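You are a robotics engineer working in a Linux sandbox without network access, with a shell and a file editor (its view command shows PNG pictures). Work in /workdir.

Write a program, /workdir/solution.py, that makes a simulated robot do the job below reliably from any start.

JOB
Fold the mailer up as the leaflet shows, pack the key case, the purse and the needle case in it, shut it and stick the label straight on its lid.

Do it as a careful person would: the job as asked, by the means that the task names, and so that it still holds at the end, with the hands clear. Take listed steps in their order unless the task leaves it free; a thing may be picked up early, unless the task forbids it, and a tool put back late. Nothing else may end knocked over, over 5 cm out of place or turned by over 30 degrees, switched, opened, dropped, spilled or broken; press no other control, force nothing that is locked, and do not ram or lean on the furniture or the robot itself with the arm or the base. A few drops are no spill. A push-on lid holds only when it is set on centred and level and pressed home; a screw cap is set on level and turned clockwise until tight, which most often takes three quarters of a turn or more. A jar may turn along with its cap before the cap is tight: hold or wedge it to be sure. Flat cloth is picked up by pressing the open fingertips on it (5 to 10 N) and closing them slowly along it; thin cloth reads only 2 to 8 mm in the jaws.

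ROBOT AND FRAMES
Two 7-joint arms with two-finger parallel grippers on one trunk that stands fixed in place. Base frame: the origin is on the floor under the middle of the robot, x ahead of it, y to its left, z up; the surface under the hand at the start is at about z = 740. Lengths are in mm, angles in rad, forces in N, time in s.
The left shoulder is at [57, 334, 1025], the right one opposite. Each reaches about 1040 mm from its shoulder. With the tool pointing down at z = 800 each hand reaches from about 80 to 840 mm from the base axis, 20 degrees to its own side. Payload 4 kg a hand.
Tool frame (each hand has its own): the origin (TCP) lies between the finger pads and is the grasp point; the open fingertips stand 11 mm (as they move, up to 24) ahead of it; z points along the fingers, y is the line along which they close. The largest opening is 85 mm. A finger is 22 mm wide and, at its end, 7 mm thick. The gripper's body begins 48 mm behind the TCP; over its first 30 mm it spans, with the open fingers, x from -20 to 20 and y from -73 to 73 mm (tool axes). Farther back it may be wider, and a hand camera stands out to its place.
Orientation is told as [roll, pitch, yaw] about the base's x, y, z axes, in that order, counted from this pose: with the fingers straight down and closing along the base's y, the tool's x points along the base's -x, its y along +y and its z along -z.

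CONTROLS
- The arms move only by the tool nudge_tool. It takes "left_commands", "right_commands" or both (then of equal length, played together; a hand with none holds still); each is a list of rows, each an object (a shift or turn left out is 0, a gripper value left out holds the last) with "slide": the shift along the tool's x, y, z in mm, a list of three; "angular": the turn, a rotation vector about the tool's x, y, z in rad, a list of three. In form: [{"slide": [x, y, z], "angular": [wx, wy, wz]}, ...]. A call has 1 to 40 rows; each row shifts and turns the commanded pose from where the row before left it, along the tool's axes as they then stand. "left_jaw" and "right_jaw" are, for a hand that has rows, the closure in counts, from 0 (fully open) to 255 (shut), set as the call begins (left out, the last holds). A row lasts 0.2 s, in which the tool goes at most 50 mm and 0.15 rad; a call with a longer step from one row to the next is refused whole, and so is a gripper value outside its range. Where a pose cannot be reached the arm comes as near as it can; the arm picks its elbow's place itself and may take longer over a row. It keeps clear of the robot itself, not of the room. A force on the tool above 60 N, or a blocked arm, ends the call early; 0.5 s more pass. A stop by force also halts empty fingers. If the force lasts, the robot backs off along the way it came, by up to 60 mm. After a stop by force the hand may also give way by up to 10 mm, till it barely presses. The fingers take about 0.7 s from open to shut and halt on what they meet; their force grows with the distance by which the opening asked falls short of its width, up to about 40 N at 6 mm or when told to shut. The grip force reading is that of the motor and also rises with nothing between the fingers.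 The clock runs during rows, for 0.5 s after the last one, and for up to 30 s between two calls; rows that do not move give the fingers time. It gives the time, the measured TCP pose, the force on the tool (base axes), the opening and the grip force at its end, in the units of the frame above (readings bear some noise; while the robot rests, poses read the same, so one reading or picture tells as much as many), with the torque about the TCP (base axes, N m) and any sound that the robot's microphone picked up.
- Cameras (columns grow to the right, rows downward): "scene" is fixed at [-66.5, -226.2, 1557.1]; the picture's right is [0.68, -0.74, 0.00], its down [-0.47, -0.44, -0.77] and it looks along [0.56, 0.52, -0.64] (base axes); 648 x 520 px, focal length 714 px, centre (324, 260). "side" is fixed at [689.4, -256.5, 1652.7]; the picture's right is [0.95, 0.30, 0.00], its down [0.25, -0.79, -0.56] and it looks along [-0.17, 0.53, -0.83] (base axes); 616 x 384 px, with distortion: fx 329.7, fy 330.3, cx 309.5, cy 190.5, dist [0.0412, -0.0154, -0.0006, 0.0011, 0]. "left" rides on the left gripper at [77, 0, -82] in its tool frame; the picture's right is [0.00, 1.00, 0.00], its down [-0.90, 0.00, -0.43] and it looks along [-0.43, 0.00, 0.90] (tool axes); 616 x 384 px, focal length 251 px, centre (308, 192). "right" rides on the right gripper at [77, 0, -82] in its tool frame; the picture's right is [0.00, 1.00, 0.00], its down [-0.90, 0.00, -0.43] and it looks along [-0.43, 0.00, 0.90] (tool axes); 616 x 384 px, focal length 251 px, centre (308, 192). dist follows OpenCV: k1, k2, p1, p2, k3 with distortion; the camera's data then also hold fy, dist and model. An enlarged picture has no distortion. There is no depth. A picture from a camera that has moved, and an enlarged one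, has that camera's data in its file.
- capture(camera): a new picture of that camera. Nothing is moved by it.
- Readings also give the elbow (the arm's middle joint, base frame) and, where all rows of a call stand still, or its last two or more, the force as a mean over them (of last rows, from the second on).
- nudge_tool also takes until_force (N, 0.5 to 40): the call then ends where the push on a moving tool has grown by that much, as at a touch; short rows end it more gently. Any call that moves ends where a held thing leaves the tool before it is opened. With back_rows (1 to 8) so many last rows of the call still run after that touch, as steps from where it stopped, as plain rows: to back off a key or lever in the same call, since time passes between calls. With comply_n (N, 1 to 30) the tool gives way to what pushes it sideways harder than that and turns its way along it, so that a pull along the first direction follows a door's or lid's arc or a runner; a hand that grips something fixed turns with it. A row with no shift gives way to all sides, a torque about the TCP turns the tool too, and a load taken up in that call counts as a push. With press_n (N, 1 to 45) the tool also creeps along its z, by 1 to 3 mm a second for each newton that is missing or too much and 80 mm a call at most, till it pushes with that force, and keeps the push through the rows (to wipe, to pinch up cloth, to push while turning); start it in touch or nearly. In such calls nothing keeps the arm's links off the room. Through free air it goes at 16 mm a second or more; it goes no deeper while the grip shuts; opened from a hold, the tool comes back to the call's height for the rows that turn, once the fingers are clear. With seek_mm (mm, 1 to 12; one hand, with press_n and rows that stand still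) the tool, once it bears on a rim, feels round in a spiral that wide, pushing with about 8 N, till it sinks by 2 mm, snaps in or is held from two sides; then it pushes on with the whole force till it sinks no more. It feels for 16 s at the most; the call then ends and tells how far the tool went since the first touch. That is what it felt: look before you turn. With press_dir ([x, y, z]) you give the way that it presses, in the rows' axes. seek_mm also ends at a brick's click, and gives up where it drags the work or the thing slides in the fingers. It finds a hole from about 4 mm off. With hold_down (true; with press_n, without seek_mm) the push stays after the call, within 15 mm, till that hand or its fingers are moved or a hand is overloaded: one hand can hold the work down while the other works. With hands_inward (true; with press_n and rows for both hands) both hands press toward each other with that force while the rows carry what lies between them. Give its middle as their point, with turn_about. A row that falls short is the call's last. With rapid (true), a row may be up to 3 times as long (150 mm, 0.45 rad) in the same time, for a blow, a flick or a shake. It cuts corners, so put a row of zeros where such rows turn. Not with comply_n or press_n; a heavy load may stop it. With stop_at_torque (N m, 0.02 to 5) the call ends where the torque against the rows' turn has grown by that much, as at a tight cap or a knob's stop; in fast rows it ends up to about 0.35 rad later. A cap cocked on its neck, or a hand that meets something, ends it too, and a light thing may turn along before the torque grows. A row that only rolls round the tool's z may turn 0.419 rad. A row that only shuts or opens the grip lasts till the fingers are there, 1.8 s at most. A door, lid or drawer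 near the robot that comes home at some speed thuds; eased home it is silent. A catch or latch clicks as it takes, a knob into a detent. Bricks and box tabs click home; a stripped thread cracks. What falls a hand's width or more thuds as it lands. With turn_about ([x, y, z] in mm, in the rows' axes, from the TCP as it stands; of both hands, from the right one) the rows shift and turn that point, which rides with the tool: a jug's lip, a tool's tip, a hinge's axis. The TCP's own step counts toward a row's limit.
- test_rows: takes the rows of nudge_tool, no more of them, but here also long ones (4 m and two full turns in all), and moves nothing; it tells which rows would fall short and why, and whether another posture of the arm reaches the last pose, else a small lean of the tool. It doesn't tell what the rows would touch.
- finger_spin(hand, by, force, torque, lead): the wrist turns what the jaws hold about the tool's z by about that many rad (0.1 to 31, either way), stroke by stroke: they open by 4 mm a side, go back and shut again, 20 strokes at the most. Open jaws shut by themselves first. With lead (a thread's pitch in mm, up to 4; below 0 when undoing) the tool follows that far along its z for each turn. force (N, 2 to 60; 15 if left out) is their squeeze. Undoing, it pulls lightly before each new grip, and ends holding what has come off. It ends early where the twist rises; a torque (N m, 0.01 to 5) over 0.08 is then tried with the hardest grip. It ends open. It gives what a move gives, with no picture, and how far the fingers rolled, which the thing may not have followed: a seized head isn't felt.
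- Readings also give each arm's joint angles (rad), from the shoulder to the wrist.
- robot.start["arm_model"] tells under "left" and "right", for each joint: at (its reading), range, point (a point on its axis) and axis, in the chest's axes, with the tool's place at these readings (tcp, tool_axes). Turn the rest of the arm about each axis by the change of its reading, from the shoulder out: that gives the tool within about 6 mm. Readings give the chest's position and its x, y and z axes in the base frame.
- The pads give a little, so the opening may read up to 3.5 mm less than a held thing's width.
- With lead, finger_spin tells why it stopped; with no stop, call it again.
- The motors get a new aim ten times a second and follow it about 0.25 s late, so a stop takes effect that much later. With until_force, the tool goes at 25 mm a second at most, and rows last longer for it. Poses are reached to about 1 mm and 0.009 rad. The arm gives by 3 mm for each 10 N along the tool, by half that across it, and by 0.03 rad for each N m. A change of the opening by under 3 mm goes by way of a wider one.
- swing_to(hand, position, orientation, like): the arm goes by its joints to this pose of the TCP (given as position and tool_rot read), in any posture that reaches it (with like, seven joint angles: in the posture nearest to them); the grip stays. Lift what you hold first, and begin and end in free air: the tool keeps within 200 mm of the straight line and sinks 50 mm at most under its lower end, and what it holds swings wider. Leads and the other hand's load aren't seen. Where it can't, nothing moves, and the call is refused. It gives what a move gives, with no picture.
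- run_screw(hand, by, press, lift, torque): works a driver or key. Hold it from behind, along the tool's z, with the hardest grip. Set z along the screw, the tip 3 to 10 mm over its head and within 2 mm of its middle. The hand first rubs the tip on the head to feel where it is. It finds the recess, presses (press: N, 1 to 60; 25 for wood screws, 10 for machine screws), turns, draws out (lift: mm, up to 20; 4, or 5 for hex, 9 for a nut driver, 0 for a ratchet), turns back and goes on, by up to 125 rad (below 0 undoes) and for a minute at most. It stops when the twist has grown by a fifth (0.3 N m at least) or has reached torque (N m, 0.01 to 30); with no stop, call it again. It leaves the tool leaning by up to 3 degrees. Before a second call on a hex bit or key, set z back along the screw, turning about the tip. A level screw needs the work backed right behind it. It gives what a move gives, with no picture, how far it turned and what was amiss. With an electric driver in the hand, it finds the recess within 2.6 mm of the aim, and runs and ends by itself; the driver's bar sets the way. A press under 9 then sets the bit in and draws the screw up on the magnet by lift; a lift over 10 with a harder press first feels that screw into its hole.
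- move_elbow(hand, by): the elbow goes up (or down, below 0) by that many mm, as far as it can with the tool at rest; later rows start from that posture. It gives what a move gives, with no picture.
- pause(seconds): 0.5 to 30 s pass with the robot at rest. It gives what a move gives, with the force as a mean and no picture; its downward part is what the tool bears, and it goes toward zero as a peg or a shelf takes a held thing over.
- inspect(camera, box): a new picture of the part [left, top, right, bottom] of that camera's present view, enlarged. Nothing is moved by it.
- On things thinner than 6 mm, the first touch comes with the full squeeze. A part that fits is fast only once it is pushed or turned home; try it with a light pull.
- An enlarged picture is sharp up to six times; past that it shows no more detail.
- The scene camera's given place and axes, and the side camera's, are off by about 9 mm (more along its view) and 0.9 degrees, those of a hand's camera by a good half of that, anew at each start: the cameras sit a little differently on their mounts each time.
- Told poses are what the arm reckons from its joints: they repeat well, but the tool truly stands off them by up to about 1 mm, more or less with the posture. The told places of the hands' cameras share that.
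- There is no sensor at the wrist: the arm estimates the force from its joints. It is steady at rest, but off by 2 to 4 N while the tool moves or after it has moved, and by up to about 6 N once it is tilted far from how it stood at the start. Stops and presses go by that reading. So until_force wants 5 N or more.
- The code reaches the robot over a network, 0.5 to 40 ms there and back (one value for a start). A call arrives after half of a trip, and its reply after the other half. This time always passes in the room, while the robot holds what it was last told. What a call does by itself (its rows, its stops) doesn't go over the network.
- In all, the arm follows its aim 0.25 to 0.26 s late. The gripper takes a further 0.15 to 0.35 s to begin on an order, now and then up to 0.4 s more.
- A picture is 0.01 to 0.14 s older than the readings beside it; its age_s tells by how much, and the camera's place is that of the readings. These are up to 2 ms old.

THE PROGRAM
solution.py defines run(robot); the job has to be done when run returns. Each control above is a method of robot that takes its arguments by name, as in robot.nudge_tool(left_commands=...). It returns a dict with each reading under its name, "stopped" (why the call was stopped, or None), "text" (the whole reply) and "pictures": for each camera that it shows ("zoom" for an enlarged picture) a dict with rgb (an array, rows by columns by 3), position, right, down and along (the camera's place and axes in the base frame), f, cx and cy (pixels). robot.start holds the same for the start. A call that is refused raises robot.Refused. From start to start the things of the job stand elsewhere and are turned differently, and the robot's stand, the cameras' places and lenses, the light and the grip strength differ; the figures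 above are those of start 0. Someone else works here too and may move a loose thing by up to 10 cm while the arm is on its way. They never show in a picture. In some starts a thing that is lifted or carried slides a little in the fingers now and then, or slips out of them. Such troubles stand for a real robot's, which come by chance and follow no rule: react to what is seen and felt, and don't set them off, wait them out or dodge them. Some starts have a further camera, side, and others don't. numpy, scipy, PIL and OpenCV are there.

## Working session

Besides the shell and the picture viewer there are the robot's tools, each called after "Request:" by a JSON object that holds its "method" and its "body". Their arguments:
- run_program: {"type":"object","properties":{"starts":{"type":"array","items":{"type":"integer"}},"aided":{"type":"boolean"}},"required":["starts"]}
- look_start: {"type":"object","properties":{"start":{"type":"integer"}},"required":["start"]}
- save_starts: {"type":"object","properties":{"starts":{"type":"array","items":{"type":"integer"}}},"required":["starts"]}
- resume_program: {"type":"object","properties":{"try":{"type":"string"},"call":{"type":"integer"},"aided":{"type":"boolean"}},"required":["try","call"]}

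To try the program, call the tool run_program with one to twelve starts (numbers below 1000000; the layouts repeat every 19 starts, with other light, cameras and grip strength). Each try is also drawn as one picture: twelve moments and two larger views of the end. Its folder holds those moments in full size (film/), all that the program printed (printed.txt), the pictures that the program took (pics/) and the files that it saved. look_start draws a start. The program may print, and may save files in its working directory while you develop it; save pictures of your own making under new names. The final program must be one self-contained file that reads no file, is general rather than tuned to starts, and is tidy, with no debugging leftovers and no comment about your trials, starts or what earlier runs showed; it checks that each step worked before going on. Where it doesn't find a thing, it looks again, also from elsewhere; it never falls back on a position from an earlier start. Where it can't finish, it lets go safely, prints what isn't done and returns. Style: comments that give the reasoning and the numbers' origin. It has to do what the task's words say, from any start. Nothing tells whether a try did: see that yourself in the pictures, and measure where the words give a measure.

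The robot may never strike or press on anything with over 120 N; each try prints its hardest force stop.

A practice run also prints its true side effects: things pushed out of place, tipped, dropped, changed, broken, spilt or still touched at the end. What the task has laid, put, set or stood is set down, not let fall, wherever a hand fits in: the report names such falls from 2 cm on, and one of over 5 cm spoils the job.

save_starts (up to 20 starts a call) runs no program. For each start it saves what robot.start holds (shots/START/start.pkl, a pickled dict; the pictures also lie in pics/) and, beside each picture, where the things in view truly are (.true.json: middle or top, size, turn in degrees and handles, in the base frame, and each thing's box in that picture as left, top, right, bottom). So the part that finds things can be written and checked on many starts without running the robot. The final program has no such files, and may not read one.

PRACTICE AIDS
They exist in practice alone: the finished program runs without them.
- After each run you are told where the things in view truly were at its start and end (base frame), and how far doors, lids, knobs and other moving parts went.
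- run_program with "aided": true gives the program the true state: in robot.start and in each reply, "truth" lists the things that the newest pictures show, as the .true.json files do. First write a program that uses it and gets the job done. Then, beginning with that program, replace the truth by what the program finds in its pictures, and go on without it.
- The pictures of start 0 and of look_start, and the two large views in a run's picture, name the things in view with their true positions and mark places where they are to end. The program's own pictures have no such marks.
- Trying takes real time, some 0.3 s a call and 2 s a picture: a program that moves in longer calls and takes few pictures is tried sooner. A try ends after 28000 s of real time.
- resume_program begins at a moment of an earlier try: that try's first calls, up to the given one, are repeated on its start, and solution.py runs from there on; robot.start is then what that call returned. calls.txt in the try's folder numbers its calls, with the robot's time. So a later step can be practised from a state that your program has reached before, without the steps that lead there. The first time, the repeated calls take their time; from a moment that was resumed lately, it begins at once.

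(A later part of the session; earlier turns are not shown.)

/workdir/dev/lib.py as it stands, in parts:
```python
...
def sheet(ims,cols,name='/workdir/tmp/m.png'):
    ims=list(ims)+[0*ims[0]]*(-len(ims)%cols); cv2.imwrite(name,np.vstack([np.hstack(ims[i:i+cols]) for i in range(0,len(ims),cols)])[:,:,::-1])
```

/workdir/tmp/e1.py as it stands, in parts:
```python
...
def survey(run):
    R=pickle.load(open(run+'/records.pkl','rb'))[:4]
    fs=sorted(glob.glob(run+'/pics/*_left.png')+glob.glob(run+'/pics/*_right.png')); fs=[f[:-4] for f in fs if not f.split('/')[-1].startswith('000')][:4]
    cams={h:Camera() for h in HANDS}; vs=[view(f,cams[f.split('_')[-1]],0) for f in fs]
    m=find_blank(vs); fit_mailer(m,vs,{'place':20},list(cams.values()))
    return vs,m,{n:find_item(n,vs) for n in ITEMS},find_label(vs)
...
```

```bash
cd /workdir; sed -n 340,700p src/f_job.py; cat dev/tail.py
```

```text
        self.go('left', [(0, 250, 38, 0, 0, 180)], 0, speed=45, wait=4, loaded=True)
        if arms.width('left') < 1.2:
            raise Failed('the flap was not caught')
        self.let_go()
        self.park('right', 270)
        self.hold('right', (50, -20, 7, 45, -12, 270))
        self.go('left', [pull(a) for a in (*range(0, 101, 10), 108, 116)], speed=80, loaded=True)
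        arms.wait(6)
        self.go('left', [pull(a) for a in (108, 100, 90, 80, 72)], speed=120, loaded=True)
        self.go('left', [pull(72)], 85, wait=3)
        self.go('left', [raised(pull(72), 40), (30, 255, 245, 0, -12, 90)])
        self.let_go()
        m.angles.update(lid=2, flap=10)
        if self.measure('left', 'back', 0, 90, place=2, lid=3, flap=5) < 40:
            raise Failed('the back wall did not come up')

    def back_wall(self):
        self.raise_lid()
        u = 30

        def push(a):
            return touching(*on_panel({'back': a}, 'back', u, 61.4 + 55), (0, np.interp(a, (80, 135), (28, 6)), 90))
        self.park('right', 180)
        self.hold('right', (205, 10, -8, 25, 0, 180), 85)
        for attempt in attempts('the back wall would not stay up'):
            self.go('left', [(u, 275, 230, 0, -8, 90), (u, 275, 160, 0, -3, 90), (u, 275, 40, 0, 0, 90),
                             (u, 230, 35, 0, 12, 90), (u, 200, 35, 0, 20, 90)], 0)
            self.go('left', [(u, 170, 40, 0, 26, 90), (u, 140, 45, 0, 30, 90), push(75)], speed=80)
            self.go('left', [push(a) for a in (85, 95, 105, 115, 125, 133, 140, 147, 153 + 3 * attempt)], speed=50, loaded=True)
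            self.arms.wait(8)
            self.go('left', [push(a) for a in (130, 115, 100, 85, 75)] + [(u, 160, 60, 0, 5, 90)], speed=100)
            self.go('left', [(u, 180, 230, 0, 0, 90)])
            if self.measure('left', 'back', 40, 110, place=2, lid=3, flap=5) > 75:
                break
        self.let_go()
        self.go('left', [(-220, 180, 240, 0, 0, 90)])

    def ear(self, side, end):
        m, s, e, name = self.mailer, SIDE[side], END[end], f'{side} {end} ear'

        def push(fold):
            part = np.clip((fold - 30) / 70, 0, 1) if end == 'back' else 0
            hold = (s * (48 - 15 * part), -10 - 10 * part if end == 'back' else 0, CAMERA_FRONT[side])
            return above(touching(*on_panel({end: m.angles[end], name: fold}, name, s * (95 + 44), e * (61.4 + 17)), hold), 9)
        for attempt in attempts(f'the {name} would not stay in'):
            start, top = min(m.angles[name], 50), 150 + 3 * attempt
            first = push(start) + vec(0, e * 20, 0, 0, 0, 0)
            away = first + vec(s * 45, 0, 45, 0, 0, 0)
            self.go(side, [raised(away, 100), away, first], 0)
            self.go(side, [push(fold) for fold in np.r_[np.arange(start, top, 12), top]], speed=60, loaded=True)
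            self.arms.wait(7)
            self.go(side, [push(fold) for fold in (125, 105, 85, 65)] + [push(65) + vec(s * 70, 0, 50, 0, 0, 0)], speed=100)
            if self.measure(side, name, -14, 120, place=1, **{end: 4}) > 68:
                break

    def ears(self):
        for side in HANDS:
            if self.holder:
                self.let_go()
            self.park(side, CAMERA_FRONT[side])
            self.park(OTHER[side], HOLD_IN[OTHER[side]][5])
            self.hold(OTHER[side], HOLD_IN[OTHER[side]])
            for end in ('back', 'front'):
                self.ear(side, end)
        for end in END:
            self.true_wall(end)

    def true_wall(self, end):
        """Sets a wall upright, within the 8 degrees that its crease holds by friction; else its ears bar the side walls."""
        e = END[end]

        def push(a):
            return touching(*on_panel({end: a}, end, 76, e * (61.4 + 48)), (52, 22 if e > 0 else -6, CAMERA_FRONT['right']))
        away = push(62) + vec(70, 0, 30, 0, 0, 0)
        self.go('right', [away, push(62)])
        self.go('right', [push(80), push(89)], speed=40, loaded=True, wait=1)
        self.go('right', [push(62), away], speed=150)
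        self.mailer.angles[end] = 87.0

    def side_wall(self, side):
        m, s = self.mailer, SIDE[side]
        outer, top, inner = (f'{side} {name}' for name in ('outer', 'top', 'inner'))
        self.park(side, 90)
        self.go(side, [(s * 230, 0, 100, 0, 0, 90)], 0)
        self.look(side, place=3)
        for _ in attempts(f'the {side} wall would not come up'):
            self.go(side, [(s * 255, 0, 60, 0, 0, 90)], 0)
            self.prise(side, inner, (s * 242, 0), (-s, 0), 72, (0, 0, 90), 50)
            enter = hook_path(s, [(150, 1.8), (134, 2.2)])
            self.go(side, [raised(enter[0], 30), enter[0]], 70, speed=100)
            self.go(side, [enter[1]] + hook_path(s, [(130, 10), (128, 20), (126, 35)]), speed=50, loaded=True)
            self.go(side, hook_path(s, [(112, 45), (100, 58), (100, 70), (100, 80), (100, 89)]), speed=60, loaded=True, wait=10)
            self.go(side, hook_path(s, [(100, 75), (100, 60), (105, 40), (165, 33), (200, 20)]), speed=120)
            m.angles[inner] = 15.0
            if self.measure(side, outer, 0, 80, **{inner: 5}) > 20:
                break
        self.roll(side)
        self.lock(side)
        m.angles.update({outer: 90.0, top: 93.0, inner: 87.0, f'{side} front ear': 90.0, f'{side} back ear': 90.0})

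    def roll(self, side):
        """Raises the strip again and curls the inner wall over the ears, between the fingers."""
        s = SIDE[side]

        def under(radius, angle, lean=50):
            return finger_at(round_side_crease(s, radius, angle), 55, leaning(s * lean, 0), (-s, 0, 0))
        self.go(side, [under(155, min(self.mailer.angles[f'{side} outer'] - 6, 27), 45), under(110, 33)], 55)
        self.go(side, [under(105, a) for a in (45, 60, 75, 88)], speed=70, loaded=True)
        self.go(side, [roll_pose(s, curl, 55) for curl in (*range(45, 116, 10), 123, 130)], speed=40, spin_rate=25, loaded=True)
        for curl, opening in ((141, 42), (153, 30), (168, 18), (180, 12)):
            self.go(side, [roll_pose(s, curl, opening)], opening, speed=12, spin_rate=10, loaded=True, wait=1)

    def lock(self, side):
        """The palm presses the fold down while the fingers, lightly shut on the wall, steer its tabs into their slots."""
        arms, seat = self.arms, np.r_[SIDE[side] * 94, 5, 20, leaning(0, 30)]
        arms.heard.clear()
        for _ in attempts(f'the {side} wall did not lock', 4):
            self.go(side, [seat], 12, speed=30, spin_rate=15, loaded=True)
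            arms.press(side, 6)
            self.go(side, [self.where(side)], 6.5, wait=4, loaded=True)      # about 12 N on the 9.8 mm wall
            arms.press(side, 45, wait=8)
            arms.press(side, 45, wait=4, jaws={side: 19})
            if any('click' in sound for sound in arms.heard):
                break
            self.go(side, [raised(self.where(side), 30)], 14, speed=40)
        self.go(side, [raised(self.where(side), 14)], 24, speed=40)
        self.go(side, [raised(seat, 100)], speed=120)

    def slide(self):
        """The right hand takes the half-made box by its locked wall to where the left one has room to lean back."""
        m, grip = self.mailer, np.r_[95, 5, 45, leaning(0, 30)]
        self.go('right', [raised(grip, 75), grip], 24, speed=120)
        self.go('right', [grip], 6.5, wait=3)
        m.centre, m.yaw = self.packing.centre.copy(), self.packing.yaw
        self.go('right', [grip], speed=80)
        self.go('right', [grip], 24, wait=3)
        self.go('right', [raised(grip, 75)], speed=120)

    def side_walls(self):
        self.side_wall('right')
        self.let_go()
        self.park('left', 90)
        self.slide()
        self.park('right', HOLD_IN['right'][5])
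        self.go('left', [(-200, 0, 170, -10, 0, 90)], 0)
        self.look('left', place=6)
        self.hold('right', HOLD_IN['right'])
        self.side_wall('left')
        self.let_go()
        self.park('right')

    # ------------------------------------------------------------ shutting

    def wings(self):
        """Both hands turn the wings in and lower the lid by them till the side walls keep them there."""
        m, arms = self.mailer, self.arms
        back = m.angles['back']
        tilt = back + m.angles['lid'] - 90
        grip = {hand: wing_pose(hand, back, tilt, 0) for hand in HANDS}
        for hand in HANDS:
            self.park(hand, grip[hand][5])
        self.both({hand: [p + vec(SIDE[hand] * 60, 0, 10, 0, 0, 0), p] for hand, p in grip.items()},
                  jaws=dict(left=60, right=60))
        self.both({hand: [p] for hand, p in grip.items()}, jaws=dict(left=0, right=0), wait=4)
        if min(map(arms.width, HANDS)) < 1.2:
            raise Failed('a wing was not caught')
        self.both({hand: [wing_pose(hand, back, tilt, fold) for fold in range(12, 97, 12)] for hand in HANDS}, loaded=True)
        slide = m.local(self.shutting.centre)
        self.both({hand: [wing_pose(hand, back, part * 50, 96) + np.r_[part * slide, 0, 0, 0]
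                          for part in np.linspace(0.1, 1, 10)] for hand in HANDS}, loaded=True, speed=60, spin_rate=20)
        m.centre += m.way(slide)
        arms.wait(6)
        at = {hand: m.into(arms.aim[hand]) for hand in HANDS}
        self.both({hand: [p] for hand, p in at.items()}, jaws=dict(left=24, right=24), wait=3)
        self.both({hand: [backed(p, 21)] for hand, p in at.items()}, speed=100)
        self.both({hand: [backed(p, 21) + vec(SIDE[hand] * out, 0, up, 0, 0, 0) for out, up in ((110, 0), (170, 110))]
                   for hand, p in at.items()}, speed=150)
        if arms.flipped('left'):
            self.unflip('left', vec(-240, -10, 220, -10, 0, 90))
        self.park('left', 90)
        self.park('right', 0)
        m.angles.update({'lid': 36.0, 'flap': 9.5, 'left wing': 87.0, 'right wing': 87.0})
        self.go('left', [FLAP_VIEW], 85)
        self.measure('left', 'lid', 10, 60, place=8, back=2)

    def crease_flap(self):
        """A push on the face of a straight flap only shuts the lid, so it is first driven by its edge."""
        m = self.mailer
        self.look('left', back=1, lid=3)
        for attempt in attempts('the flap would not fold'):
            back, flap = m.angles['back'], m.angles['flap']
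            tilt = m.angles['lid'] + back - 90
            # The first bite makes lid and flap buckle at their crease; from then on the fingertips have hold.
            legs = [(np.interp(fold, (flap, flap + 36, 115), (tilt, 48, 52)), fold,
                     np.interp(fold, (flap, flap + 50), (5 + 2 * attempt, 1.5))) for fold in np.linspace(flap, 115, 12)]
            path = [flap_pose(back, tilt, fold, bite * (tilt + fold < 125)) for tilt, fold, bite in legs]
            self.go('left', [backed(path[0], 28) + vec(-120, 0, 10, 0, 0, 0), backed(path[0], 28)], 0)
            self.go('left', path[:1], speed=25, loaded=True)
            self.go('left', path[1:], speed=40, loaded=True)
            self.arms.wait(6)
            self.go('left', [flap_pose(back, 50, fold) for fold in (100, 85, 70, 55, 40)], speed=60, loaded=True)
            self.go('left', [(-15, -70, 215, 0, -15, 90), FLAP_VIEW], SPAN)
            if self.measure('left', 'flap', 0, 100, lid=4) > 45:
                break

    def shut(self):
        m, arms = self.mailer, self.arms
        self.hold('right', (99.5, 0, 65, 25, 0, 0), 70, newtons=20, over=40)
        self.crease_flap()
        back = m.angles['back']
        legs = [(22, 60), (32, 60), (42, 62), (47, 70), (49, 80), (49, 90), (49, 100), (49, 108), (49, 115),
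                (55, 115), (60, 114), (65, 112), (70, 108)]
        self.go('left', [(-15, -20, 240, 0, 0, 180), raised(tuck_pose(back, *legs[0]), 40)])
        self.go('left', [tuck_pose(back, *leg) for leg in legs], speed=35, loaded=True)
        self.go('left', [lid_pose(back, *leg) for leg in ((75, 70, 6), (82, 78, 3), (88, 80, 0))], speed=25, loaded=True)
        arms.press('left', 10, wait=20)
        self.go('left', [raised(self.where('left'), 40), (-160, 0, 170, -10, 0, 180)])
        self.let_go()
        self.park('right')
        self.go('left', [(-30, -50, 200, 0, -15, 90)], 85)
        m.angles.update(front=88.0, back=90.0, flap=88.0)
        if self.measure('left', 'lid', 30, 100, place=3) < 85:
            raise Failed('the lid did not stay shut')

    # ------------------------------------------------------------ the label

    def find_label_again(self):
        """The left hand looks down on the feeder from beside it, where it can stay while the right one peels."""
        for attempt in attempts('the label was not found', 4):
            was = self.label
            self.arms.go({'left': [vec(min(was.centre[0], 700) - 20, was.centre[1] + 110, TABLE + 210 + 40 * attempt, -12, 12, 90)]},
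                         jaws={'left': 85})
            view = self.view('left')
            self.label = find_label([view], grid_round(was.centre, 220, 2.0)) or was
            if fit_label(self.label, [view]) > 0.6 and np.hypot(*(self.label.centre - was.centre)[:2]) < 30:
                return

    def peel(self):
        """Takes the label off its feeder; gives the angle between the hand and the label's side."""
        arms = self.arms
        for _ in attempts('the label would not come off'):
            self.find_label_again()
            askew = self.room.label_heading(self.label, self.mailer)
            at = lambda roll, v=0, z=0: self.label.out(label_pose(roll, askew) + vec(0, v, z, 0, 0, 0))
            ready = raised(backed(at(PITCH), 70), 60)
            arms.go({'right': [np.r_[arms.aim['right'][:5], ready[5]]]})
            arms.go({'right': [raised(ready, 50), ready]}, jaws={'right': 28})
            was = self.label.centre.copy()
            if fit_label(self.label, [self.view('left')], loose=3) < 0.5 or np.hypot(*(self.label.centre - was)[:2]) > 8:
                continue
            arms.go({'right': [backed(at(PITCH), 35)]})
            arms.go({'right': [at(PITCH)]}, speed=40, wait=2)
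            arms.go({'right': [at(PITCH)]}, jaws={'right': 0}, wait=5, loaded=True)
            # Bent up by 60 degrees, a corner peels at 5 N, well under the 15 N that shift the feeder.
            arms.go({'right': [at(roll) for roll in np.linspace(PITCH, 60, 5)]}, speed=20, spin_rate=25, loaded=True)
            arms.go({'right': [at(60, -5, 9)]}, speed=8, loaded=True)
            arms.go({'right': [at(55, -30, 70)]}, speed=60)
            if fit_label(Place(*self.label.centre[:2], self.label.yaw, self.label.centre[2]), [self.view('left')], loose=1) < 0.5:
                return askew

    def stick(self, askew):
        m, arms = self.mailer, self.arms
        # The leaflet has the label a little right of the middle, clear of the print on the lid.
        spot = Place(*m.point((20, 0, 0))[:2], m.yaw, TABLE + 72)

        def lay(roll, slope, up=0):
            return spot.out(label_pose(roll, askew) + vec(0, 61 * (1 - cosd(slope)), 61 * sind(slope) + up, 0, 0, 0))

        def tap(u, v, up):
            return spot.out((u, v, up, 0, 0, 90))
        self.go('left', [(-120, 60, 230, 0, 0, 90)], 85)
        arms.go({'right': [lay(15, 28, 70), lay(0, 28, 15)]}, speed=150)
        self.view('left')
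        arms.go({'right': [lay(*leg) for leg in ((0, 28), (0, 22), (8, 16), (16, 10), (24, 5), (30, 0))]},
                speed=15, spin_rate=15, loaded=True, wait=1)
        arms.go({'left': [tap(0, 28, 90), tap(0, 28, 4)]}, jaws={'left': 0})
        arms.press('left', 8, hold_down=True)
        arms.go({'right': [lay(36, 0, 2)]}, jaws={'right': 6}, wait=3, loaded=True)
        arms.go({'right': [backed(lay(36, 0, 2), 25)]}, speed=25)
        arms.go({'right': [backed(lay(36, 0, 2), 120) + vec(0, -150, 60, 0, 0, 0)]})
        arms.go({'left': [tap(0, 28, 20)]})
        for u, v in ((0, 0), (-31, 31), (31, 31), (31, 0), (-31, 0), (0, -31), (-31, -31), (31, -31)):
            arms.go({'left': [tap(u, v, 12), tap(u, v, 1)]}, speed=100)
            arms.press('left', 10, wait=5)
            arms.go({'left': [tap(u, v, 12)]}, speed=100)
        self.go('left', [(-10, -50, 200, 0, -15, 90)], 85)
        view = self.view('left')
        fit_mailer(m, [view], {'place': 2})
        spot.centre[2] = TABLE + 71
        if fit_label(spot, [view], slack=1) < 0.6 or abs(wrap(spot.yaw - m.yaw)) > 5:
            raise Failed('the label does not lie straight on the lid')

    def label_lid(self):
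        self.stick(self.peel())

    # ------------------------------------------------------------ the whole

    def steps(self):
        return [('find the things', self.survey), ('make room', self.make_room),
                ('fold the front wall', self.front_wall), ('fold the back wall', self.back_wall),
                ('fold the ears', self.ears), ('fold and lock the side walls', self.side_walls),
                ('pack the three things', self.pack_all), ('turn the wings in', self.wings),
                ('shut the lid', self.shut), ('stick the label on', self.label_lid)]

    def withdraw(self):
        """Sets down what is carried, opens both hands and lifts them clear."""
        arms = self.arms
        if self.carried:
            self.set_down(np.r_[arms.aim['left'][:2], TABLE, arms.aim['left'][3:]])
        for hand in HANDS:
            here = arms.aim[hand] = arms.pose(hand)
            arms.move({hand: [here]}, jaws={hand: max(arms.width(hand), 24)}, wait=3)
            arms.move({hand: [backed(here, 40), raised(backed(here, 40), max(0, TABLE + 200 - here[2]))]}, speed=80)


def run(robot):
    job = Job(robot)
    steps = job.steps()
    for number, (_, step) in enumerate(steps):
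        try:
            step()
        except (Failed, robot.Refused) as reason:
            print(f'Stopped: {reason}. Not done: ' + '; '.join(name for name, _ in steps[number:]) + '.')
            job.withdraw()
            return
    print('The mailer is folded, packed, shut and labelled.')


# =========================================================================== development harness
import pickle, time, traceback, base64
np.set_printoptions(precision=1, suppress=True, linewidth=200)
TRUE = {n: 'mailer ' + {'front': 'front wall', 'back': 'back wall', 'flap': 'tuck flap'}.get(n, n.replace('outer', 'outer wall').replace('inner', 'inner wall').replace('top', 'wall top').replace('wing', 'lid wing')) for n in PANELS if n != 'bottom'}
LIM = np.array([3.05, 2.2, 3.05, 2.53, 3.05, 2.03, 3.05])
LOG = open('log.txt', 'w', buffering=1)
def log(*a): print(*a, file=LOG)
short = lambda n: ''.join(w[0] for w in n.split()) if ' ' in n else n


class Spy:
    def __init__(s, robot, n=0):
        s._r, s.start, s.Refused, s.n, s.T, s.new, s.t, s.trace = robot, robot.start, robot.Refused, n, {}, {}, 0, []
        s.take(robot.start)

    def take(s, r):
        t = r.get('truth') or []
        s.new = {x['name']: x for x in (t['things'] if isinstance(t, dict) else t)}
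        s.T.update(s.new)

    def __getattr__(s, name):
        def call(**k):
            s.n += 1
            try: r = getattr(s._r, name)(**k)
            except s.Refused as e:
                log('  #%d REFUSED %s' % (s.n, str(e)[:300])); raise
            if name in ('capture', 'inspect'): s.take(r)
            s.t = r.get('t', s.t)
            if name == 'test_rows' and 'short' in r['text']: log('  #%d test of %d rows: %s' % (s.n, len(k['left_commands']), r['text'][:160]))
            if name != 'capture' and 'left_position' in r:
                s.trace.append((s.n, name, {a: b for a, b in r.items() if a not in ('pictures', 'truth')}, {a: b for a, b in k.items() if 'commands' not in a}))
                for h in HANDS:
                    q = np.array(r[h + '_joint angles'])
                    if (h + '_commands' in k) and ((LIM - np.abs(q)).min() < 0.02 or q[3] < 0.05): log('  #%d limit %s %s' % (s.n, h, np.round(q, 2).tolist()))
                if r['stopped'] and 'as much as was asked' not in r['stopped']: log('  #%d STOP %s' % (s.n, r['stopped'][:110]))
                for l in r['text'].split('\n'):
                    if 'short by' in l or re.search('click|thud|crack|sound', l): log('  #%d %s' % (s.n, l[:200]))
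            return r
        return call


def true_mailer(T):
    P, Q = [], []
    for n, (par, pt, way, _) in PANELS.items():
        if par == 'bottom' and TRUE[n] in T: P.append(pt); Q.append(T[TRUE[n]]['pivot'][:2])
    if 'mailer' in T: P.append((0, 0)); Q.append(T['mailer']['centre'][:2])
    if len(P) < 2: return None
    P, Q = np.array(P, float), np.array(Q); p, q = P - P.mean(0), Q - Q.mean(0)
    a = np.degrees(np.arctan2((p[:, 0] * q[:, 1] - p[:, 1] * q[:, 0]).sum(), (p * q).sum()))
    if 'mailer' in T and len(P) < 4: a = T['mailer']['yaw']
    m = Mailer(*(Q.mean(0) - turn_z(a)[:2, :2] @ P.mean(0)), a)
    m.angles = {n: T[k]['now'] for n, k in TRUE.items() if k in T}
    return m


class Dev(Job):
    FALLBACK = True

    def __init__(s, robot):
        super().__init__(robot); s.spy = robot; s.records = []; s.tag = ''

    def view(s, hand):
        v = super().view(hand); m = s.mailer
        s.records.append(dict(n=s.spy.n, hand=hand, tag=s.tag, w=s.arms.width(hand), mount=v.camera.mount.copy(), table=v.camera.table, truth=s.spy.new,
                              belief=m and (*m.centre[:2], m.yaw, dict(m.angles)), poses={h: s.arms.pose(h) for h in HANDS}, widths={h: s.arms.width(h) for h in HANDS}))
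        return v

    def report(s, what, names=(), fallback=True):
        m, t = s.mailer, true_mailer(s.spy.new)
        s.records[-1].update(what=what, after=(*m.centre[:2], m.yaw, dict(m.angles)))
        if t is None:
            return log('#%d t%.0f %s %s' % (s.spy.n, s.spy.t, s.tag, what[0]), m.centre[:2], '%.1f' % m.yaw, *['%s=%.0f' % (short(n), m.angles[n]) for n in names])
        d = t.local(m.centre)[:2]; dy = wrap(m.yaw - t.yaw)
        off = {n: m.angles[n] - a for n, a in t.angles.items()}
        bad = np.hypot(*d) > 3.5 or abs(dy) > 2 or any(abs(off.get(n, 0)) > 8 for n in names)
        log('#%d t%.0f %s %s at %s %.0f err %s %.1f' % (s.spy.n, s.spy.t, s.tag, what[0], t.centre[:2].round().astype(int), t.yaw, d, dy),
            *['%s=%.0f(%.0f)' % (short(n), m.angles[n], t.angles.get(n, np.nan)) for n in names], '|',
            *['%s %.0f(%.0f)' % (short(n), m.angles[n], t.angles[n]) for n, o in off.items() if abs(o) > 6 and n not in names],
            *(['tilt', s.spy.new['mailer']['tilt']] if s.spy.new.get('mailer', {}).get('tilt') else []), '<<< BAD' if bad else '')
        if bad and s.FALLBACK and fallback:
            m.centre, m.yaw = t.centre, t.yaw; m.angles.update(t.angles)

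    def look(s, *a, **k):
        super().look(*a, **k); s.report(('look', a, k), [n for n in k if n in PANELS])

    def measure(s, hand, name, *a, **k):
        super().measure(hand, name, *a, **k); s.report(('measure', (hand, name, *a), k), [name] + [n for n in k if n in PANELS]); return s.mailer.angles[name]

    def find_blank_again(s):
        super().find_blank_again(); s.report(('blank',))

    def things(s, what, names):
        for n in names:
            p, t = s.label if n == 'label' else s.items[n], s.spy.new.get(n)
            if t: log('#%d t%.0f %s %s true %s %s tilt %s err %s %.0f' % (s.spy.n, s.spy.t, what, n, t['centre'], t['yaw'], t['tilt'], p.centre[:2] - t['centre'][:2], wrap(p.yaw - t['yaw'], 180)))

    def survey(s):
        super().survey(); s.spy.new = s.spy.T; s.report(('survey',)); s.things('survey', [*ITEMS, 'label'])
        log('edge', s.room.edge, 'mounts', *[c.mount for c in s.cameras.values()])

    def drag(s, path):
        log('drag to', path[-1].centre[:2], '%.0f' % path[-1].yaw, 'B', s.packing.centre[:2], s.packing.yaw, 'C', s.shutting.centre[:2]); super().drag(path)

    def pick(s, name, leans):
        r = super().pick(name, leans); s.things('picked lean %s spin %.0f w%.1f' % (r, s.arms.aim['left'][5], s.arms.width('left')), [name]); return r

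    def find_label_again(s):
        super().find_label_again(); s.things('again', ['label'])

    def pack(s, name, *a):
        super().pack(name, *a); t = s.spy.new.get(name)
        if t: log('packed', name, s.mailer.local(vec(*t['centre'])), 'yaw', wrap(t['yaw'] - s.mailer.yaw, 180), 'tilt', t['tilt'])

    def stick(s, *a):
        s.things('peeled', ['label']); log('askew', a)
        try: super().stick(*a)
        finally:
            t, m = s.spy.new.get('label'), true_mailer(s.spy.new)
            if t and m: log('label on lid', m.local(vec(*t['centre'])), 'yaw %.1f' % wrap(t['yaw'] - m.yaw), 'tilt', t['tilt'], t['foot_top_z'])

    def state(s):
        d = {k: v for k, v in vars(s).items() if k not in ('arms', 'spy', 'records')}
        flat = lambda o: ('@', type(o).__name__, {k: flat(v) for k, v in vars(o).items()}) if type(o).__name__ in ('Camera', 'Mailer', 'Place', 'Room') else {k: flat(v) for k, v in o.items()} if isinstance(o, dict) else o
        return dict(job=flat(d), aim=s.arms.aim, n=s.spy.n)

    def restore(s, state):
        def build(o):
            if isinstance(o, tuple) and len(o) == 3 and isinstance(o[0], str) and o[0] == '@':
                x = object.__new__(globals()[o[1]]); vars(x).update({k: build(v) for k, v in o[2].items()}); return x
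            return {k: build(v) for k, v in o.items()} if isinstance(o, dict) else o
        vars(s).update(build(state['job'])); s.arms.aim = state['aim']; s.spy.n = state['n']


def _tagged(name):
    def f(s, *a, **k):
        was, s.tag = s.tag, name + ''.join('_' + x for x in a if isinstance(x, str)).replace(' ', '_')
        try: return getattr(Job, name)(s, *a, **k)
        finally: s.tag = was
    return f
for _n in ('ear', 'side_wall', 'raise_lid', 'peel'): setattr(Dev, _n, _tagged(_n))


def dev_run(robot, until=None, state=None, first=None, extra=None, cls=None):
    import zlib
    spy = Spy(robot); job = (cls or Dev)(spy); t0 = time.time()
    steps = job.steps(); names = [f.__name__ for _, f in steps]
    if state: job.restore(pickle.loads(zlib.decompress(base64.b64decode(state))))
    try:
        for (_, step), name in list(zip(steps, names))[names.index(first) if first else 0:]:
            if name == until: break
            job.tag = name
            open('state_%s.txt' % name, 'wb').write(base64.b64encode(zlib.compress(pickle.dumps(job.state()))))
            log('== %s #%d t%.0f real %.0f' % (name, spy.n, spy.t, time.time() - t0))
            step()
        if extra: extra(job)
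        print('OK t%.0f real %.0f' % (spy.t, time.time() - t0)); log('OK t%.0f real %.0f' % (spy.t, time.time() - t0))
    except (Failed, robot.Refused) as e:
        print('FAILED in', job.tag, e); log('FAILED #%d t%.0f' % (spy.n, spy.t), job.tag, e, [l.split(', in ')[1].split()[0] + ':' + re.search(r'line (\d+)', l)[1] for l in traceback.format_tb(e.__traceback__) if ', in ' in l][1:])
        for c in ('scene', *HANDS): spy.capture(camera=c)
        log({short(n): spy.T[k]['now'] for n, k in TRUE.items() if k in spy.T})
        job.withdraw()
    except Exception:
        log(traceback.format_exc()); print(traceback.format_exc()[-400:])
    finally:
        pickle.dump(job.records, open('records.pkl', 'wb')); pickle.dump(spy.trace, open('trace.pkl', 'wb'))
```

```bash
cd /workdir; cat tmp/p1.py; cat tmp/e1.py; cat dev/lib.py; cat dev/sweep.py; ls runs | tail -30
```

```text
exec(open('/workdir/dev/lib.py').read())
import pickle
ims=[]; out={}
L={1:(283,745,355),3:(230,650,430),5:(275,730,450),6:(355,830,395),11:(280,670,455),12:(350,835,450),14:(300,775,425),16:(400,880,405),18:(295,745,395)}
for n in range(19):
    if n in L and n not in (3,12,14,16):
        T={}
        for f in glob.glob(f'shots/{n}/pics/*.true.json'):
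            for t in json.load(open(f))['things']: T[t['name']]=t
        edge,lx,ly=L[n]; mm=(*T['mailer']['centre'][:2],T['mailer']['yaw']); lab=(*T['label']['centre'][:2],T['label']['yaw']); items={k:(*T[k]['centre'][:2],T[k]['yaw']) for k in ITEMS if k in T}
        X,Y=GRID[...,0],GRID[...,1]; y0=-101 if edge>290 else -151
        H=((X>lx)&(Y>ly))|(X>edge+670)|(Y>860)|((X>edge+45)&(X<edge+175)&(Y<y0+10))|((X>edge+200)&(X<edge+360)&(Y<y0))
    else: H,edge,mm,items,lab=pickle.load(open(f'tmp/map{n}.pkl','rb'))
    t0=time.time(); lab=Place(*lab); items={k:Place(*p) for k,p in items.items()}; R=Room(H,edge,lab); m=Place(*mm)
    A,B,C=R.places(items); path=R.drag_path(m,A,items)
    im=np.full(H.shape+(3,),255,np.uint8)
    def dots(pl,P,c):
        q=np.int32((pl.point(P)[:,:2]-GRID[0,0])/CELL+.5).clip(0,[238,358])
        for a in(0,1):
            for b in (0,1): im[q[:,1]+a,q[:,0]+b]=c
    dots(A,HIGH,(200,240,200)); dots(A,MID,(255,225,150)); dots(A,LOW,(240,150,150)); dots(B,LEFT_WALL,(200,170,240)); 
    im[H]=im[H]//3; F=covered(lab,[FEEDER,LABEL]); im[F]=im[F]//3
    def outl(pl,c,O=BLANK):
        e=np.uint8(covered(pl,O)); im[(e-cv2.erode(e,disc(1)))>0]=c
    for p in path[::3]: outl(p,(0,170,200))
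    outl(m,(0,0,255)); outl(A,(120,60,0)); moved=0
    for k in items:
        im[covered(items[k],[item_outline(k)])]=(255,0,0)
        sw=R.swept([(p,FLAT) for p in [m]+path]+[(A,LOW),(B,LEFT_WALL)]); s=R.spot_for(k,items,sw) if gap(sw,items[k],filling(item_outline(k)))<10 else None
        if s: items[k]=s; im[covered(s,[item_outline(k)])]=(0,160,0); moved+=1
    k=R.label_heading(lab,C)
    outl(Place(*lab.point((-32,-33,0))[:2],lab.yaw+k),(255,0,255),[rectangle(-25,25,-280,0)])
    im[:,int((edge-120)/4)]=(0,0,255)
    print(n,'A',A.centre[:2],A.yaw,'B',B.centre[:2],B.yaw,C.centre[1],'low %.0f feed %.0f mid %.0f high %.0f late %.0f path %.0f'%(gap(R.solid,A,LOW),gap(R.feeder,A,MID),gap(R.others,A,MID),gap(R.others,A,HIGH),min(gap(R.solid,B,LEFT_WALL),gap(R.solid,C,BOX)),min(gap(R.solid,p,FLAT) for p in path)),'moved',moved,'askew',k,'%.1fs'%(time.time()-t0))
    out[n]=dict(A=(*A.centre[:2],A.yaw),B=(*B.centre[:2],B.yaw),C=C.centre[:2],H=H,edge=edge,lab=(*lab.centre[:2],lab.yaw),k=k,items={k:(*p.centre[:2],p.yaw) for k,p in items.items()})
    im=im[50:340,20:220].transpose(1,0,2)[::-1,::-1]; im=cv2.resize(im,None,fx=1.35,fy=1.35,interpolation=0).copy(); cv2.putText(im,str(n),(5,260),0,.8,(0,0,0),2); ims.append(im)
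sheet(ims,5); pickle.dump(out,open('tmp/plans.pkl','wb'))
import sys,pickle; sys.path.insert(0,'dev')
from lib import *
def survey(run):
    R=pickle.load(open(run+'/records.pkl','rb'))[:4]
    fs=sorted(glob.glob(run+'/pics/*_left.png')+glob.glob(run+'/pics/*_right.png')); fs=[f[:-4] for f in fs if not f.split('/')[-1].startswith('000')][:4]
    cams={h:Camera() for h in HANDS}; vs=[view(f,cams[f.split('_')[-1]],0) for f in fs]
    m=find_blank(vs); fit_mailer(m,vs,{'place':20},list(cams.values()))
    return vs,m,{n:find_item(n,vs) for n in ITEMS},find_label(vs)
if __name__=='__main__':
    ims=[]
    for s in (16,3):
        vs,m,it,lab=survey('runs/065_start%d'%s)
        for v in vs[:2]:
            im=v.rgb.copy(); b=bare_table(v)>0; im[b]=im[b]*0.6+np.array([0,100,0]); ims.append(im)
        print(obstacles(vs,m,it,lab)[1])
    sheet(ims,2)
import json,glob,numpy as np,cv2,sys,time
exec(''.join(open(f).read() for f in sorted(glob.glob('/workdir/src/[a-e]_*.py'))))
np.set_printoptions(precision=1,suppress=True,linewidth=200)
def pic(f):
    c=json.load(open(f+'.json')); c['rgb']=np.ascontiguousarray(cv2.imread(f+'.png')[:,:,::-1]); return c
def view(f,cam,w=None):
    c=pic(f); v=View(c,cam,c.get('w',0) if w is None else w); v.rgb=c['rgb']; v.meta=c; return v
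def true_pose(T):
    "blank pose from the hinges' pivots"
    t=T['mailer']; yaw=t['yaw']; P=[];Q=[]
    for n,(par,pt,way,_) in PANELS.items():
        k='mailer '+{'front':'front wall','back':'back wall','flap':'tuck flap'}.get(n,n.replace('outer','outer wall').replace('inner','inner wall').replace('top','wall top').replace('wing','lid wing'))
        if k in T and 'ear' not in n and 'wing' not in n and pt: P.append(pt);Q.append(T[k]['pivot'][:2])
    P=np.array(P+[(0,0)],float);Q=np.array(Q+[t['centre'][:2]]); p=P-P.mean(0);q=Q-Q.mean(0)
    a=np.degrees(np.arctan2((p[:,0]*q[:,1]-p[:,1]*q[:,0]).sum(),(p*q).sum())); return np.r_[Q.mean(0)-turn_z(a)[:2,:2]@P.mean(0),a]
def draw(m,v,s=2):
    im=cv2.resize(v.rgb,None,fx=s,fy=s,interpolation=cv2.INTER_CUBIC); i,sh,ac,on=m.seen_edges(v.eye())
    for p,o in zip(v.pixels(m.rim()[i]+sh),on):
        if np.abs(p).max()<2000: cv2.circle(im,tuple(np.int32((p+.5)*s)),1,(255,0,255) if o else (0,255,0),-1)
    cs,_=cv2.findContours(np.uint8(cv2.resize(v.shown,None,fx=s,fy=s)<.5),0,1); cv2.drawContours(im,cs,-1,(255,255,0),1)
    return im
def sheet(ims,cols,name='/workdir/tmp/m.png'):
    ims=list(ims)+[0*ims[0]]*(-len(ims)%cols); cv2.imwrite(name,np.vstack([np.hstack(ims[i:i+cols]) for i in range(0,len(ims),cols)])[:,:,::-1])
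"Runs the folding steps on the kinematic robot with nominal angles; records hand sweeps and reach."
import sys,glob,io,contextlib,pickle; sys.path[:0]=['/workdir/dev']
exec(''.join(open(f).read() for f in sorted(glob.glob('/workdir/src/*.py'))))
import kin
np.set_printoptions(precision=1,suppress=True,linewidth=200)
class Rob(kin.Fake):
    def __init__(s,ik=True):
        super().__init__(12); s.log=[]; s.bad=[]; s.tag=''; s.ik=ik; s.places=[]
    def reply(s):
        r=super().reply(); r['text']='heard: click'
        for h in s.H: r[h+'_grip_width']=max(s.w[h],2.7)
        return r
    def nudge_tool(s,**k):
        hs=[h for h in s.H if h+'_commands' in k]
        for h in hs:
            if h+'_jaw' in k: s.w[h]=max(0,85.3-.336*k[h+'_jaw'])
        for i in range(len(k[hs[0]+'_commands'])):
            for h in hs:
                r=k[h+'_commands'][i]; p,R=s.cmd[h]; sl=np.array(r.get('slide',[0,0,0.])); an=np.array(r.get('angular',[0,0,0.]),float)
                assert np.linalg.norm(sl)<=50 and (np.linalg.norm(an)<=.15 or np.linalg.norm(an[:2])<1e-4 and abs(an[2])<.419),(s.tag,sl,an)
                if not(sl.any() or an.any()): continue
                p=p+R@sl; R=R@kin.rv(an); s.cmd[h]=p,R
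                if s.ik:
                    a=s.arm[h]; a.q,e,g=a.ik(p,R)
                    if e>1.5 or g>.015: s.bad.append((s.tag,h,e,g,[j+1 for j in range(7) if min(a.q[j]-a.lim[j,0],a.lim[j,1]-a.q[j])<1e-3],p))
            s.log.append((s.tag,{h:(*s.cmd[h],s.w[h]) for h in s.H})); s.t+=.2; s.places.append((*s.job.mailer.centre[:2],s.job.mailer.yaw))
        s.t+=.5; return s.reply()
    def swing_to(s,hand,position,orientation,like):
        R=Rotation.from_euler('xyz',orientation).as_matrix()@kin.R0; s.cmd[hand]=np.array(position),R; a=s.arm[hand]; a.q=a.ik(np.array(position),R,np.array(like))[0]; return s.reply()
NOM={'front':(14,87),'flap':(14,67),'back':(60,82),'lid':(36,90)}
class Dry(Job):
    def view(s,h): return None
    def look(s,*a,**k): pass
    def measure(s,hand,name,low,high,**k):
        s.mailer.angles[name]=a=(14 if high==40 else 87 if 'ear' in name or name=='front' else 40 if 'outer' in name else 67 if name=='flap' else (60 if low==0 else 82) if name=='back' else 36 if high<80 else 90); return a
    def pick(s,name,leans):
        if s.plan and name in s.plan['items']:
            g=grips(Place(*s.plan['items'][name]),25)[0]; s.arms.go({'left':[raised(g,110),raised(g,60),g,raised(g,30)]},jaws={'left':ITEMS[name][1]}); s.carried=name; return 25
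        s.arms.go({'left':[s.mailer.out((-330,0,130,0,-25,90)),s.mailer.out((-330,0,32,0,-25,90))]},jaws={'left':ITEMS[name][1]}); s.carried=name; return 25
    def tagged(name):
        def f(s,*a,**k):
            was=s.arms.robot.tag; s.arms.robot.tag=name+''.join('_'+x for x in a if isinstance(x,str)); getattr(Job,name)(s,*a,**k); s.arms.robot.tag=was
        return f
    ear,true_wall,side_wall,lock,raise_lid,slide=map(tagged,'ear true_wall side_wall lock raise_lid slide'.split())
    def label_lid(s):
        if s.plan:
            s.label=Place(*s.plan['lab'],815); s.room=Room(s.plan['H'],s.plan['edge'],s.label); s.arms.robot.tag='peel'; seq=iter([1,1,0,1,1]); globals().update(fit_label=lambda *a,**k:next(seq),find_label=lambda *a:None); k=s.peel(); s.arms.robot.tag='stick'; s.stick(k); return
        s.arms.go({'right':[s.mailer.out(label_pose(30,0)+vec(200,-60,180,0,0,0))]}); s.stick(0)
fit_mailer=lambda *a,**k:None
fit_label=lambda *a,**k:1
def dry(x,y,yaw=-90,B=(510,235,-94),C=(600,240),ik=True,plan=None):
    r=Rob(ik); j=Dry(r); j.plan=plan; j.shutting=Place(*C,B[2]); j.mailer=Mailer(x,y,yaw); j.packing=Place(*B); r.job=j
    j.arms.go({h:[vec(*p)] for h,p in SURVEY[1].items()}); j.arms.go({'right':[vec(450,-60,1050,0,0,0)],'left':[vec(x+90,y,1010,-25,0,0)]}); r.log=[]; r.places=[]
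    for name,f in j.steps()[2:]: r.tag=f.__name__; f()
    return r
if __name__=='__main__':
    for a in sys.argv[1:]:
        P=pickle.load(open('/workdir/tmp/plans.pkl','rb'))[int(a)] if a.isdigit() else None
        r=dry(*P['A'],P['B'],P['C'],plan=P) if P else dry(*eval(a)); B={}
        if P:
            lab=Place(*P['lab']); D={}; O={}; F=distances(P['H'])
            for tag,hs in r.log:
                for h,(p,R,w) in hs.items():
                    q=p+kin.hand_pts(w)@R.T
                    if tag!='peel' or h=='left':
                        l=lab.local(q); e=np.abs(l-[0,25,37.5])-[60,71,37.5]; D[tag]=min(D.get(tag,999),int((np.linalg.norm(np.maximum(e,0),axis=1)+np.minimum(e.max(1),0)).min()))
                    c=np.int32((q[:,:2]-GRID[0,0])/CELL).clip(0,[239,359]); z=q[(F[c[:,1],c[:,0]]<0)&(q[:,0]>P['edge']+200),2]
                    if len(z): O[tag+h[0]]=min(O.get(tag+h[0],999),int(z.min()-740))
            print(a,'feeder',{k:v for k,v in D.items() if v<12},'over',{k:v for k,v in O.items() if v<140})
        for tag,h,e,g,J,p in r.bad:
            if e+g*100>B.get((tag,h),(0,))[0]: B[tag,h]=(e+g*100,'%s %s %.0fmm %.2f J%s at%s'%(tag,h[0],e,g,J,p.astype(int)))
        if len(sys.argv)==2 and not P:
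            D={}
            for tag,hs in r.log[::2]:
                (p,R,w),(q,Q,v)=hs['left'],hs['right']; d=min(kin.hand_dist(p+kin.hand_pts(w)@R.T,q,Q,v),kin.hand_dist(q+kin.hand_pts(v)@Q.T,p,R,w)); D[tag]=min(D.get(tag,999),round(d))
            print(D)
        print(a,'t%.0f'%r.t,' | '.join(v[1] for v in B.values()),flush=True)
062_start0
062_start10
062_start13
062_start15
062_start17
062_start2
062_start4
062_start7
062_start8
062_start9
063_start0
063_start12
063_start15
063_start17
063_start7
063_start9
064_start15
064_start17
064_start7
064_start8
064_start9
065_start0
065_start10
065_start12
065_start14
065_start16
065_start17
065_start3
065_start7
066_start0
```

```bash
cd /workdir; cat > tmp/e2.py <<'E'
exec(open('tmp/e1.py').read().split("if __name__")[0])
ims=[]
for s in (14,3):
    run='runs/065_start%d'%s
    print(open(run+'/log.txt').read()[:900])
    vs,m,it,lab=survey(run)
    print(s,lab.centre,lab.yaw,lab.score)
    ims+=[v.rgb for v in vs if 1][1::2]
sheet(ims,2)
E
python tmp/e2.py
```

```text
== survey #0 t0 real 0
#10 t11 survey survey at [477 252] -118 err [ 1.8 -0.1] 0.1 | 
#10 t11 survey key case true [366.0, 452.0, 748.0] 36.0 tilt 0 err [ 2. -4.] -2
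#10 t11 survey purse true [617.0, 588.0, 749.0] -35.0 tilt 0 err [ -1. -12.] -1
#10 t11 survey needle case true [513.0, 540.0, 748.0] -33.0 tilt 0 err [-1. -8.] 1
#10 t11 survey label true [602.0, -50.0, 815.0] -90.0 tilt 0 err [-2. -2.] -90
edge 304.0 mounts [ 2.3 -1.7 -0.9 -0.  -0.   0.1] [-5.  -2.9 -2.8 -0.2 -0.2  0. ]
== make_room #10 t11 real 23
#13 t17 make_room blank at [477 252] -118 err [1.7 1.3] 0.3 | 
  #14 limit left [-0.78, 0.19, -0.66, 2.53, 1.4, 0.3, -1.76]
  #14 left hand out of reach, approached as far as the arm can: row 9 (row 9: joint 4 at its end (1 is at the shoulder); short by 21.0 mm and 0.0 rad)
FAILED #14 t23 make_room a move was stopped: out of reach ['make_room:1080', 'move_item:1171', 'pick:1701'
14 [600. -52. 815.] 0.0 0.5268343
== survey #0 t0 real 0
#10 t11 survey survey at [408 266] -97 err [-0.2 -0.2] -0.1 | 
#10 t11 survey key case true [376.0, 573.0, 748.0] 154.0 tilt 0 err [ 0. -9.] 6
#10 t11 survey purse true [564.0, 605.0, 749.0] 5.0 tilt 0 err [-4. -1.] 1
#10 t11 survey needle case true [296.0, 469.0, 748.0] 178.0 tilt 0 err [ 4. -5.] -6
#10 t11 survey label true [575.0, 5.0, 815.0] -78.0 tilt 0 err [ 1. -1.] 0
edge 208.0 mounts [ 4.3 -4.4 11.6  0.1 -0.4  0.1] [-7.6  2.8  3.7 -0.2  0.2 -0.1]
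== make_room #10 t11 real 23
#13 t17 make_room blank at [409 266] -97 err [ 1.8 -1.5] 0.0 | 
#20 t32 picked w47.5 key case true [376.0, 573.0, 748.0] 154.0 tilt 0 err [-1.   0.5] 0
#28 t46 make_room blank at [409 266] -97 err [ 1.3 -1.2] 0.0 | 
#35 t57 picked w53.6 purse true [564.0, 605.0, 749.0] 5.0 tilt 0 err [-0.5 -2. ] -5
#43 t69 make_room blank at [409 266] -97 err [ 1.8 -1.2] 0.1 | 
  #47 limit left [-1.75, 
3 [576.   4. 815.] -78.0 0.60093457
```

View /workdir/tmp/m.png

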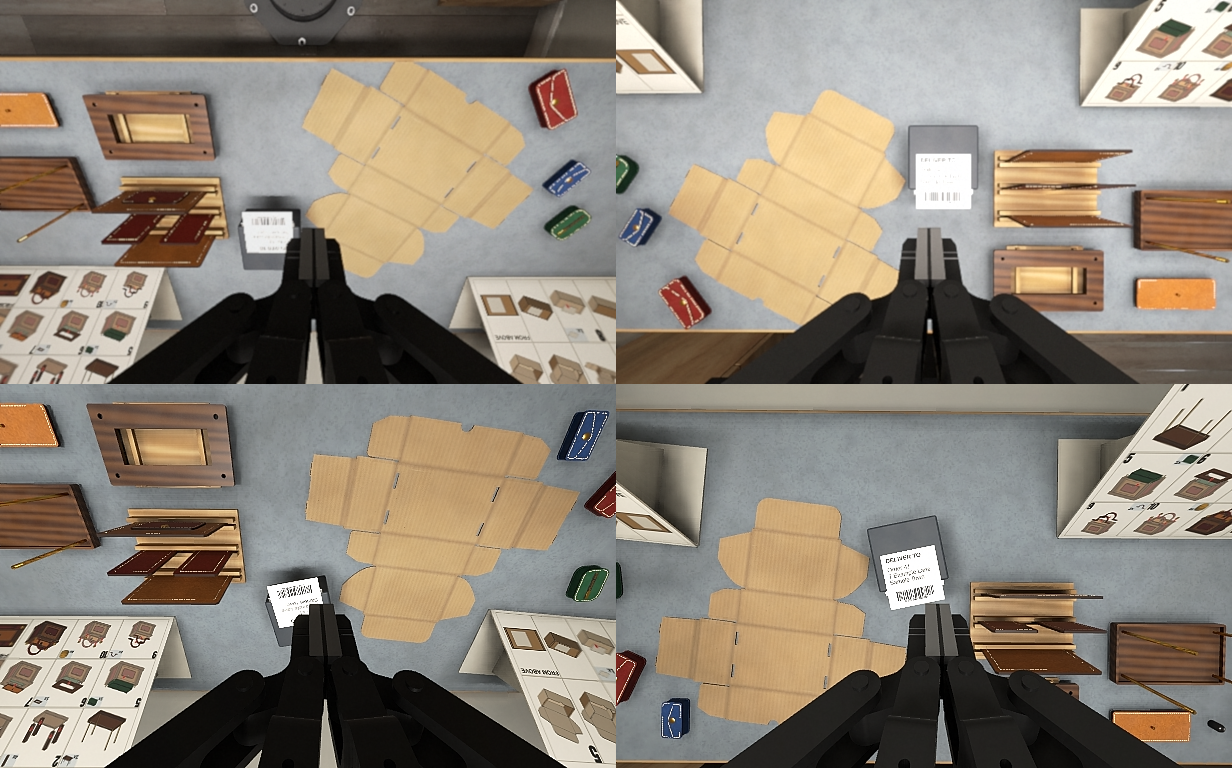

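```bash
cd /workdir; for r in 058 059 060 061 062 063 064 065; do echo $r $(ls -d runs/${r}_* | sed 's/.*start//' | tr '\n' ' ') :: $(ls $(ls -d runs/${r}_* | head -1) | tr '\n' ' '); done
```

```text
058 12 :: calls.txt film film.png pics printed.txt solution.py v00_begin_left.png v00_begin_right.png v00_begin_scene.png
059 1 12 14 6 :: calls.txt film film.png pics printed.txt solution.py v00_begin_left.png v00_begin_right.png v00_begin_scene.png w01_pinched.png w02_rolled.png w03_o2.png w04_up.png w05_25.png w06_0.png z0.png z25.png
060 12 :: calls.txt film film.png pics printed.txt solution.py v00_begin_left.png v00_begin_right.png v00_begin_scene.png
061 12 :: calls.txt film film.png pics printed.txt solution.py v00_begin_left.png v00_begin_right.png v00_begin_scene.png v01_x_right.png z04_over.png z05_a28.png z06_a22.png z07_a16.png z08_a10.png z09_a5.png z10_a0.png z11_held.png z12_open.png z13_out.png z14_free.png z15_done.png
062 0 10 13 15 17 2 4 7 8 9 :: A_left.json A_left.png A_right.json A_right.png B_left.json B_left.png B_right.json B_right.png C_left.json C_left.png C_right.json C_right.png D_left.json D_left.png D_right.json D_right.png E_left.json E_left.png E_right.json E_right.png F_left.json F_left.png F_right.json F_right.png G_left.json G_left.png I0_left.json I0_left.png I1_left.json I1_left.png I2_left.json I2_left.png L_right.json L_right.png M_right.json M_right.png calls.txt film film.png pics printed.txt solution.py
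063 0 12 15 17 7 9 :: calls.txt film film.png log.txt pics printed.txt records.pkl solution.py state_back_wall.txt state_ears.txt state_front_wall.txt state_make_room.txt state_side_walls.txt state_survey.txt trace.pkl
064 15 17 7 8 9 :: calls.txt film film.png log.txt pics printed.txt records.pkl solution.py state_make_room.txt state_survey.txt trace.pkl
065 0 10 12 14 16 17 3 7 :: calls.txt film film.png log.txt pics printed.txt records.pkl solution.py state_front_wall.txt state_make_room.txt state_survey.txt trace.pkl
```

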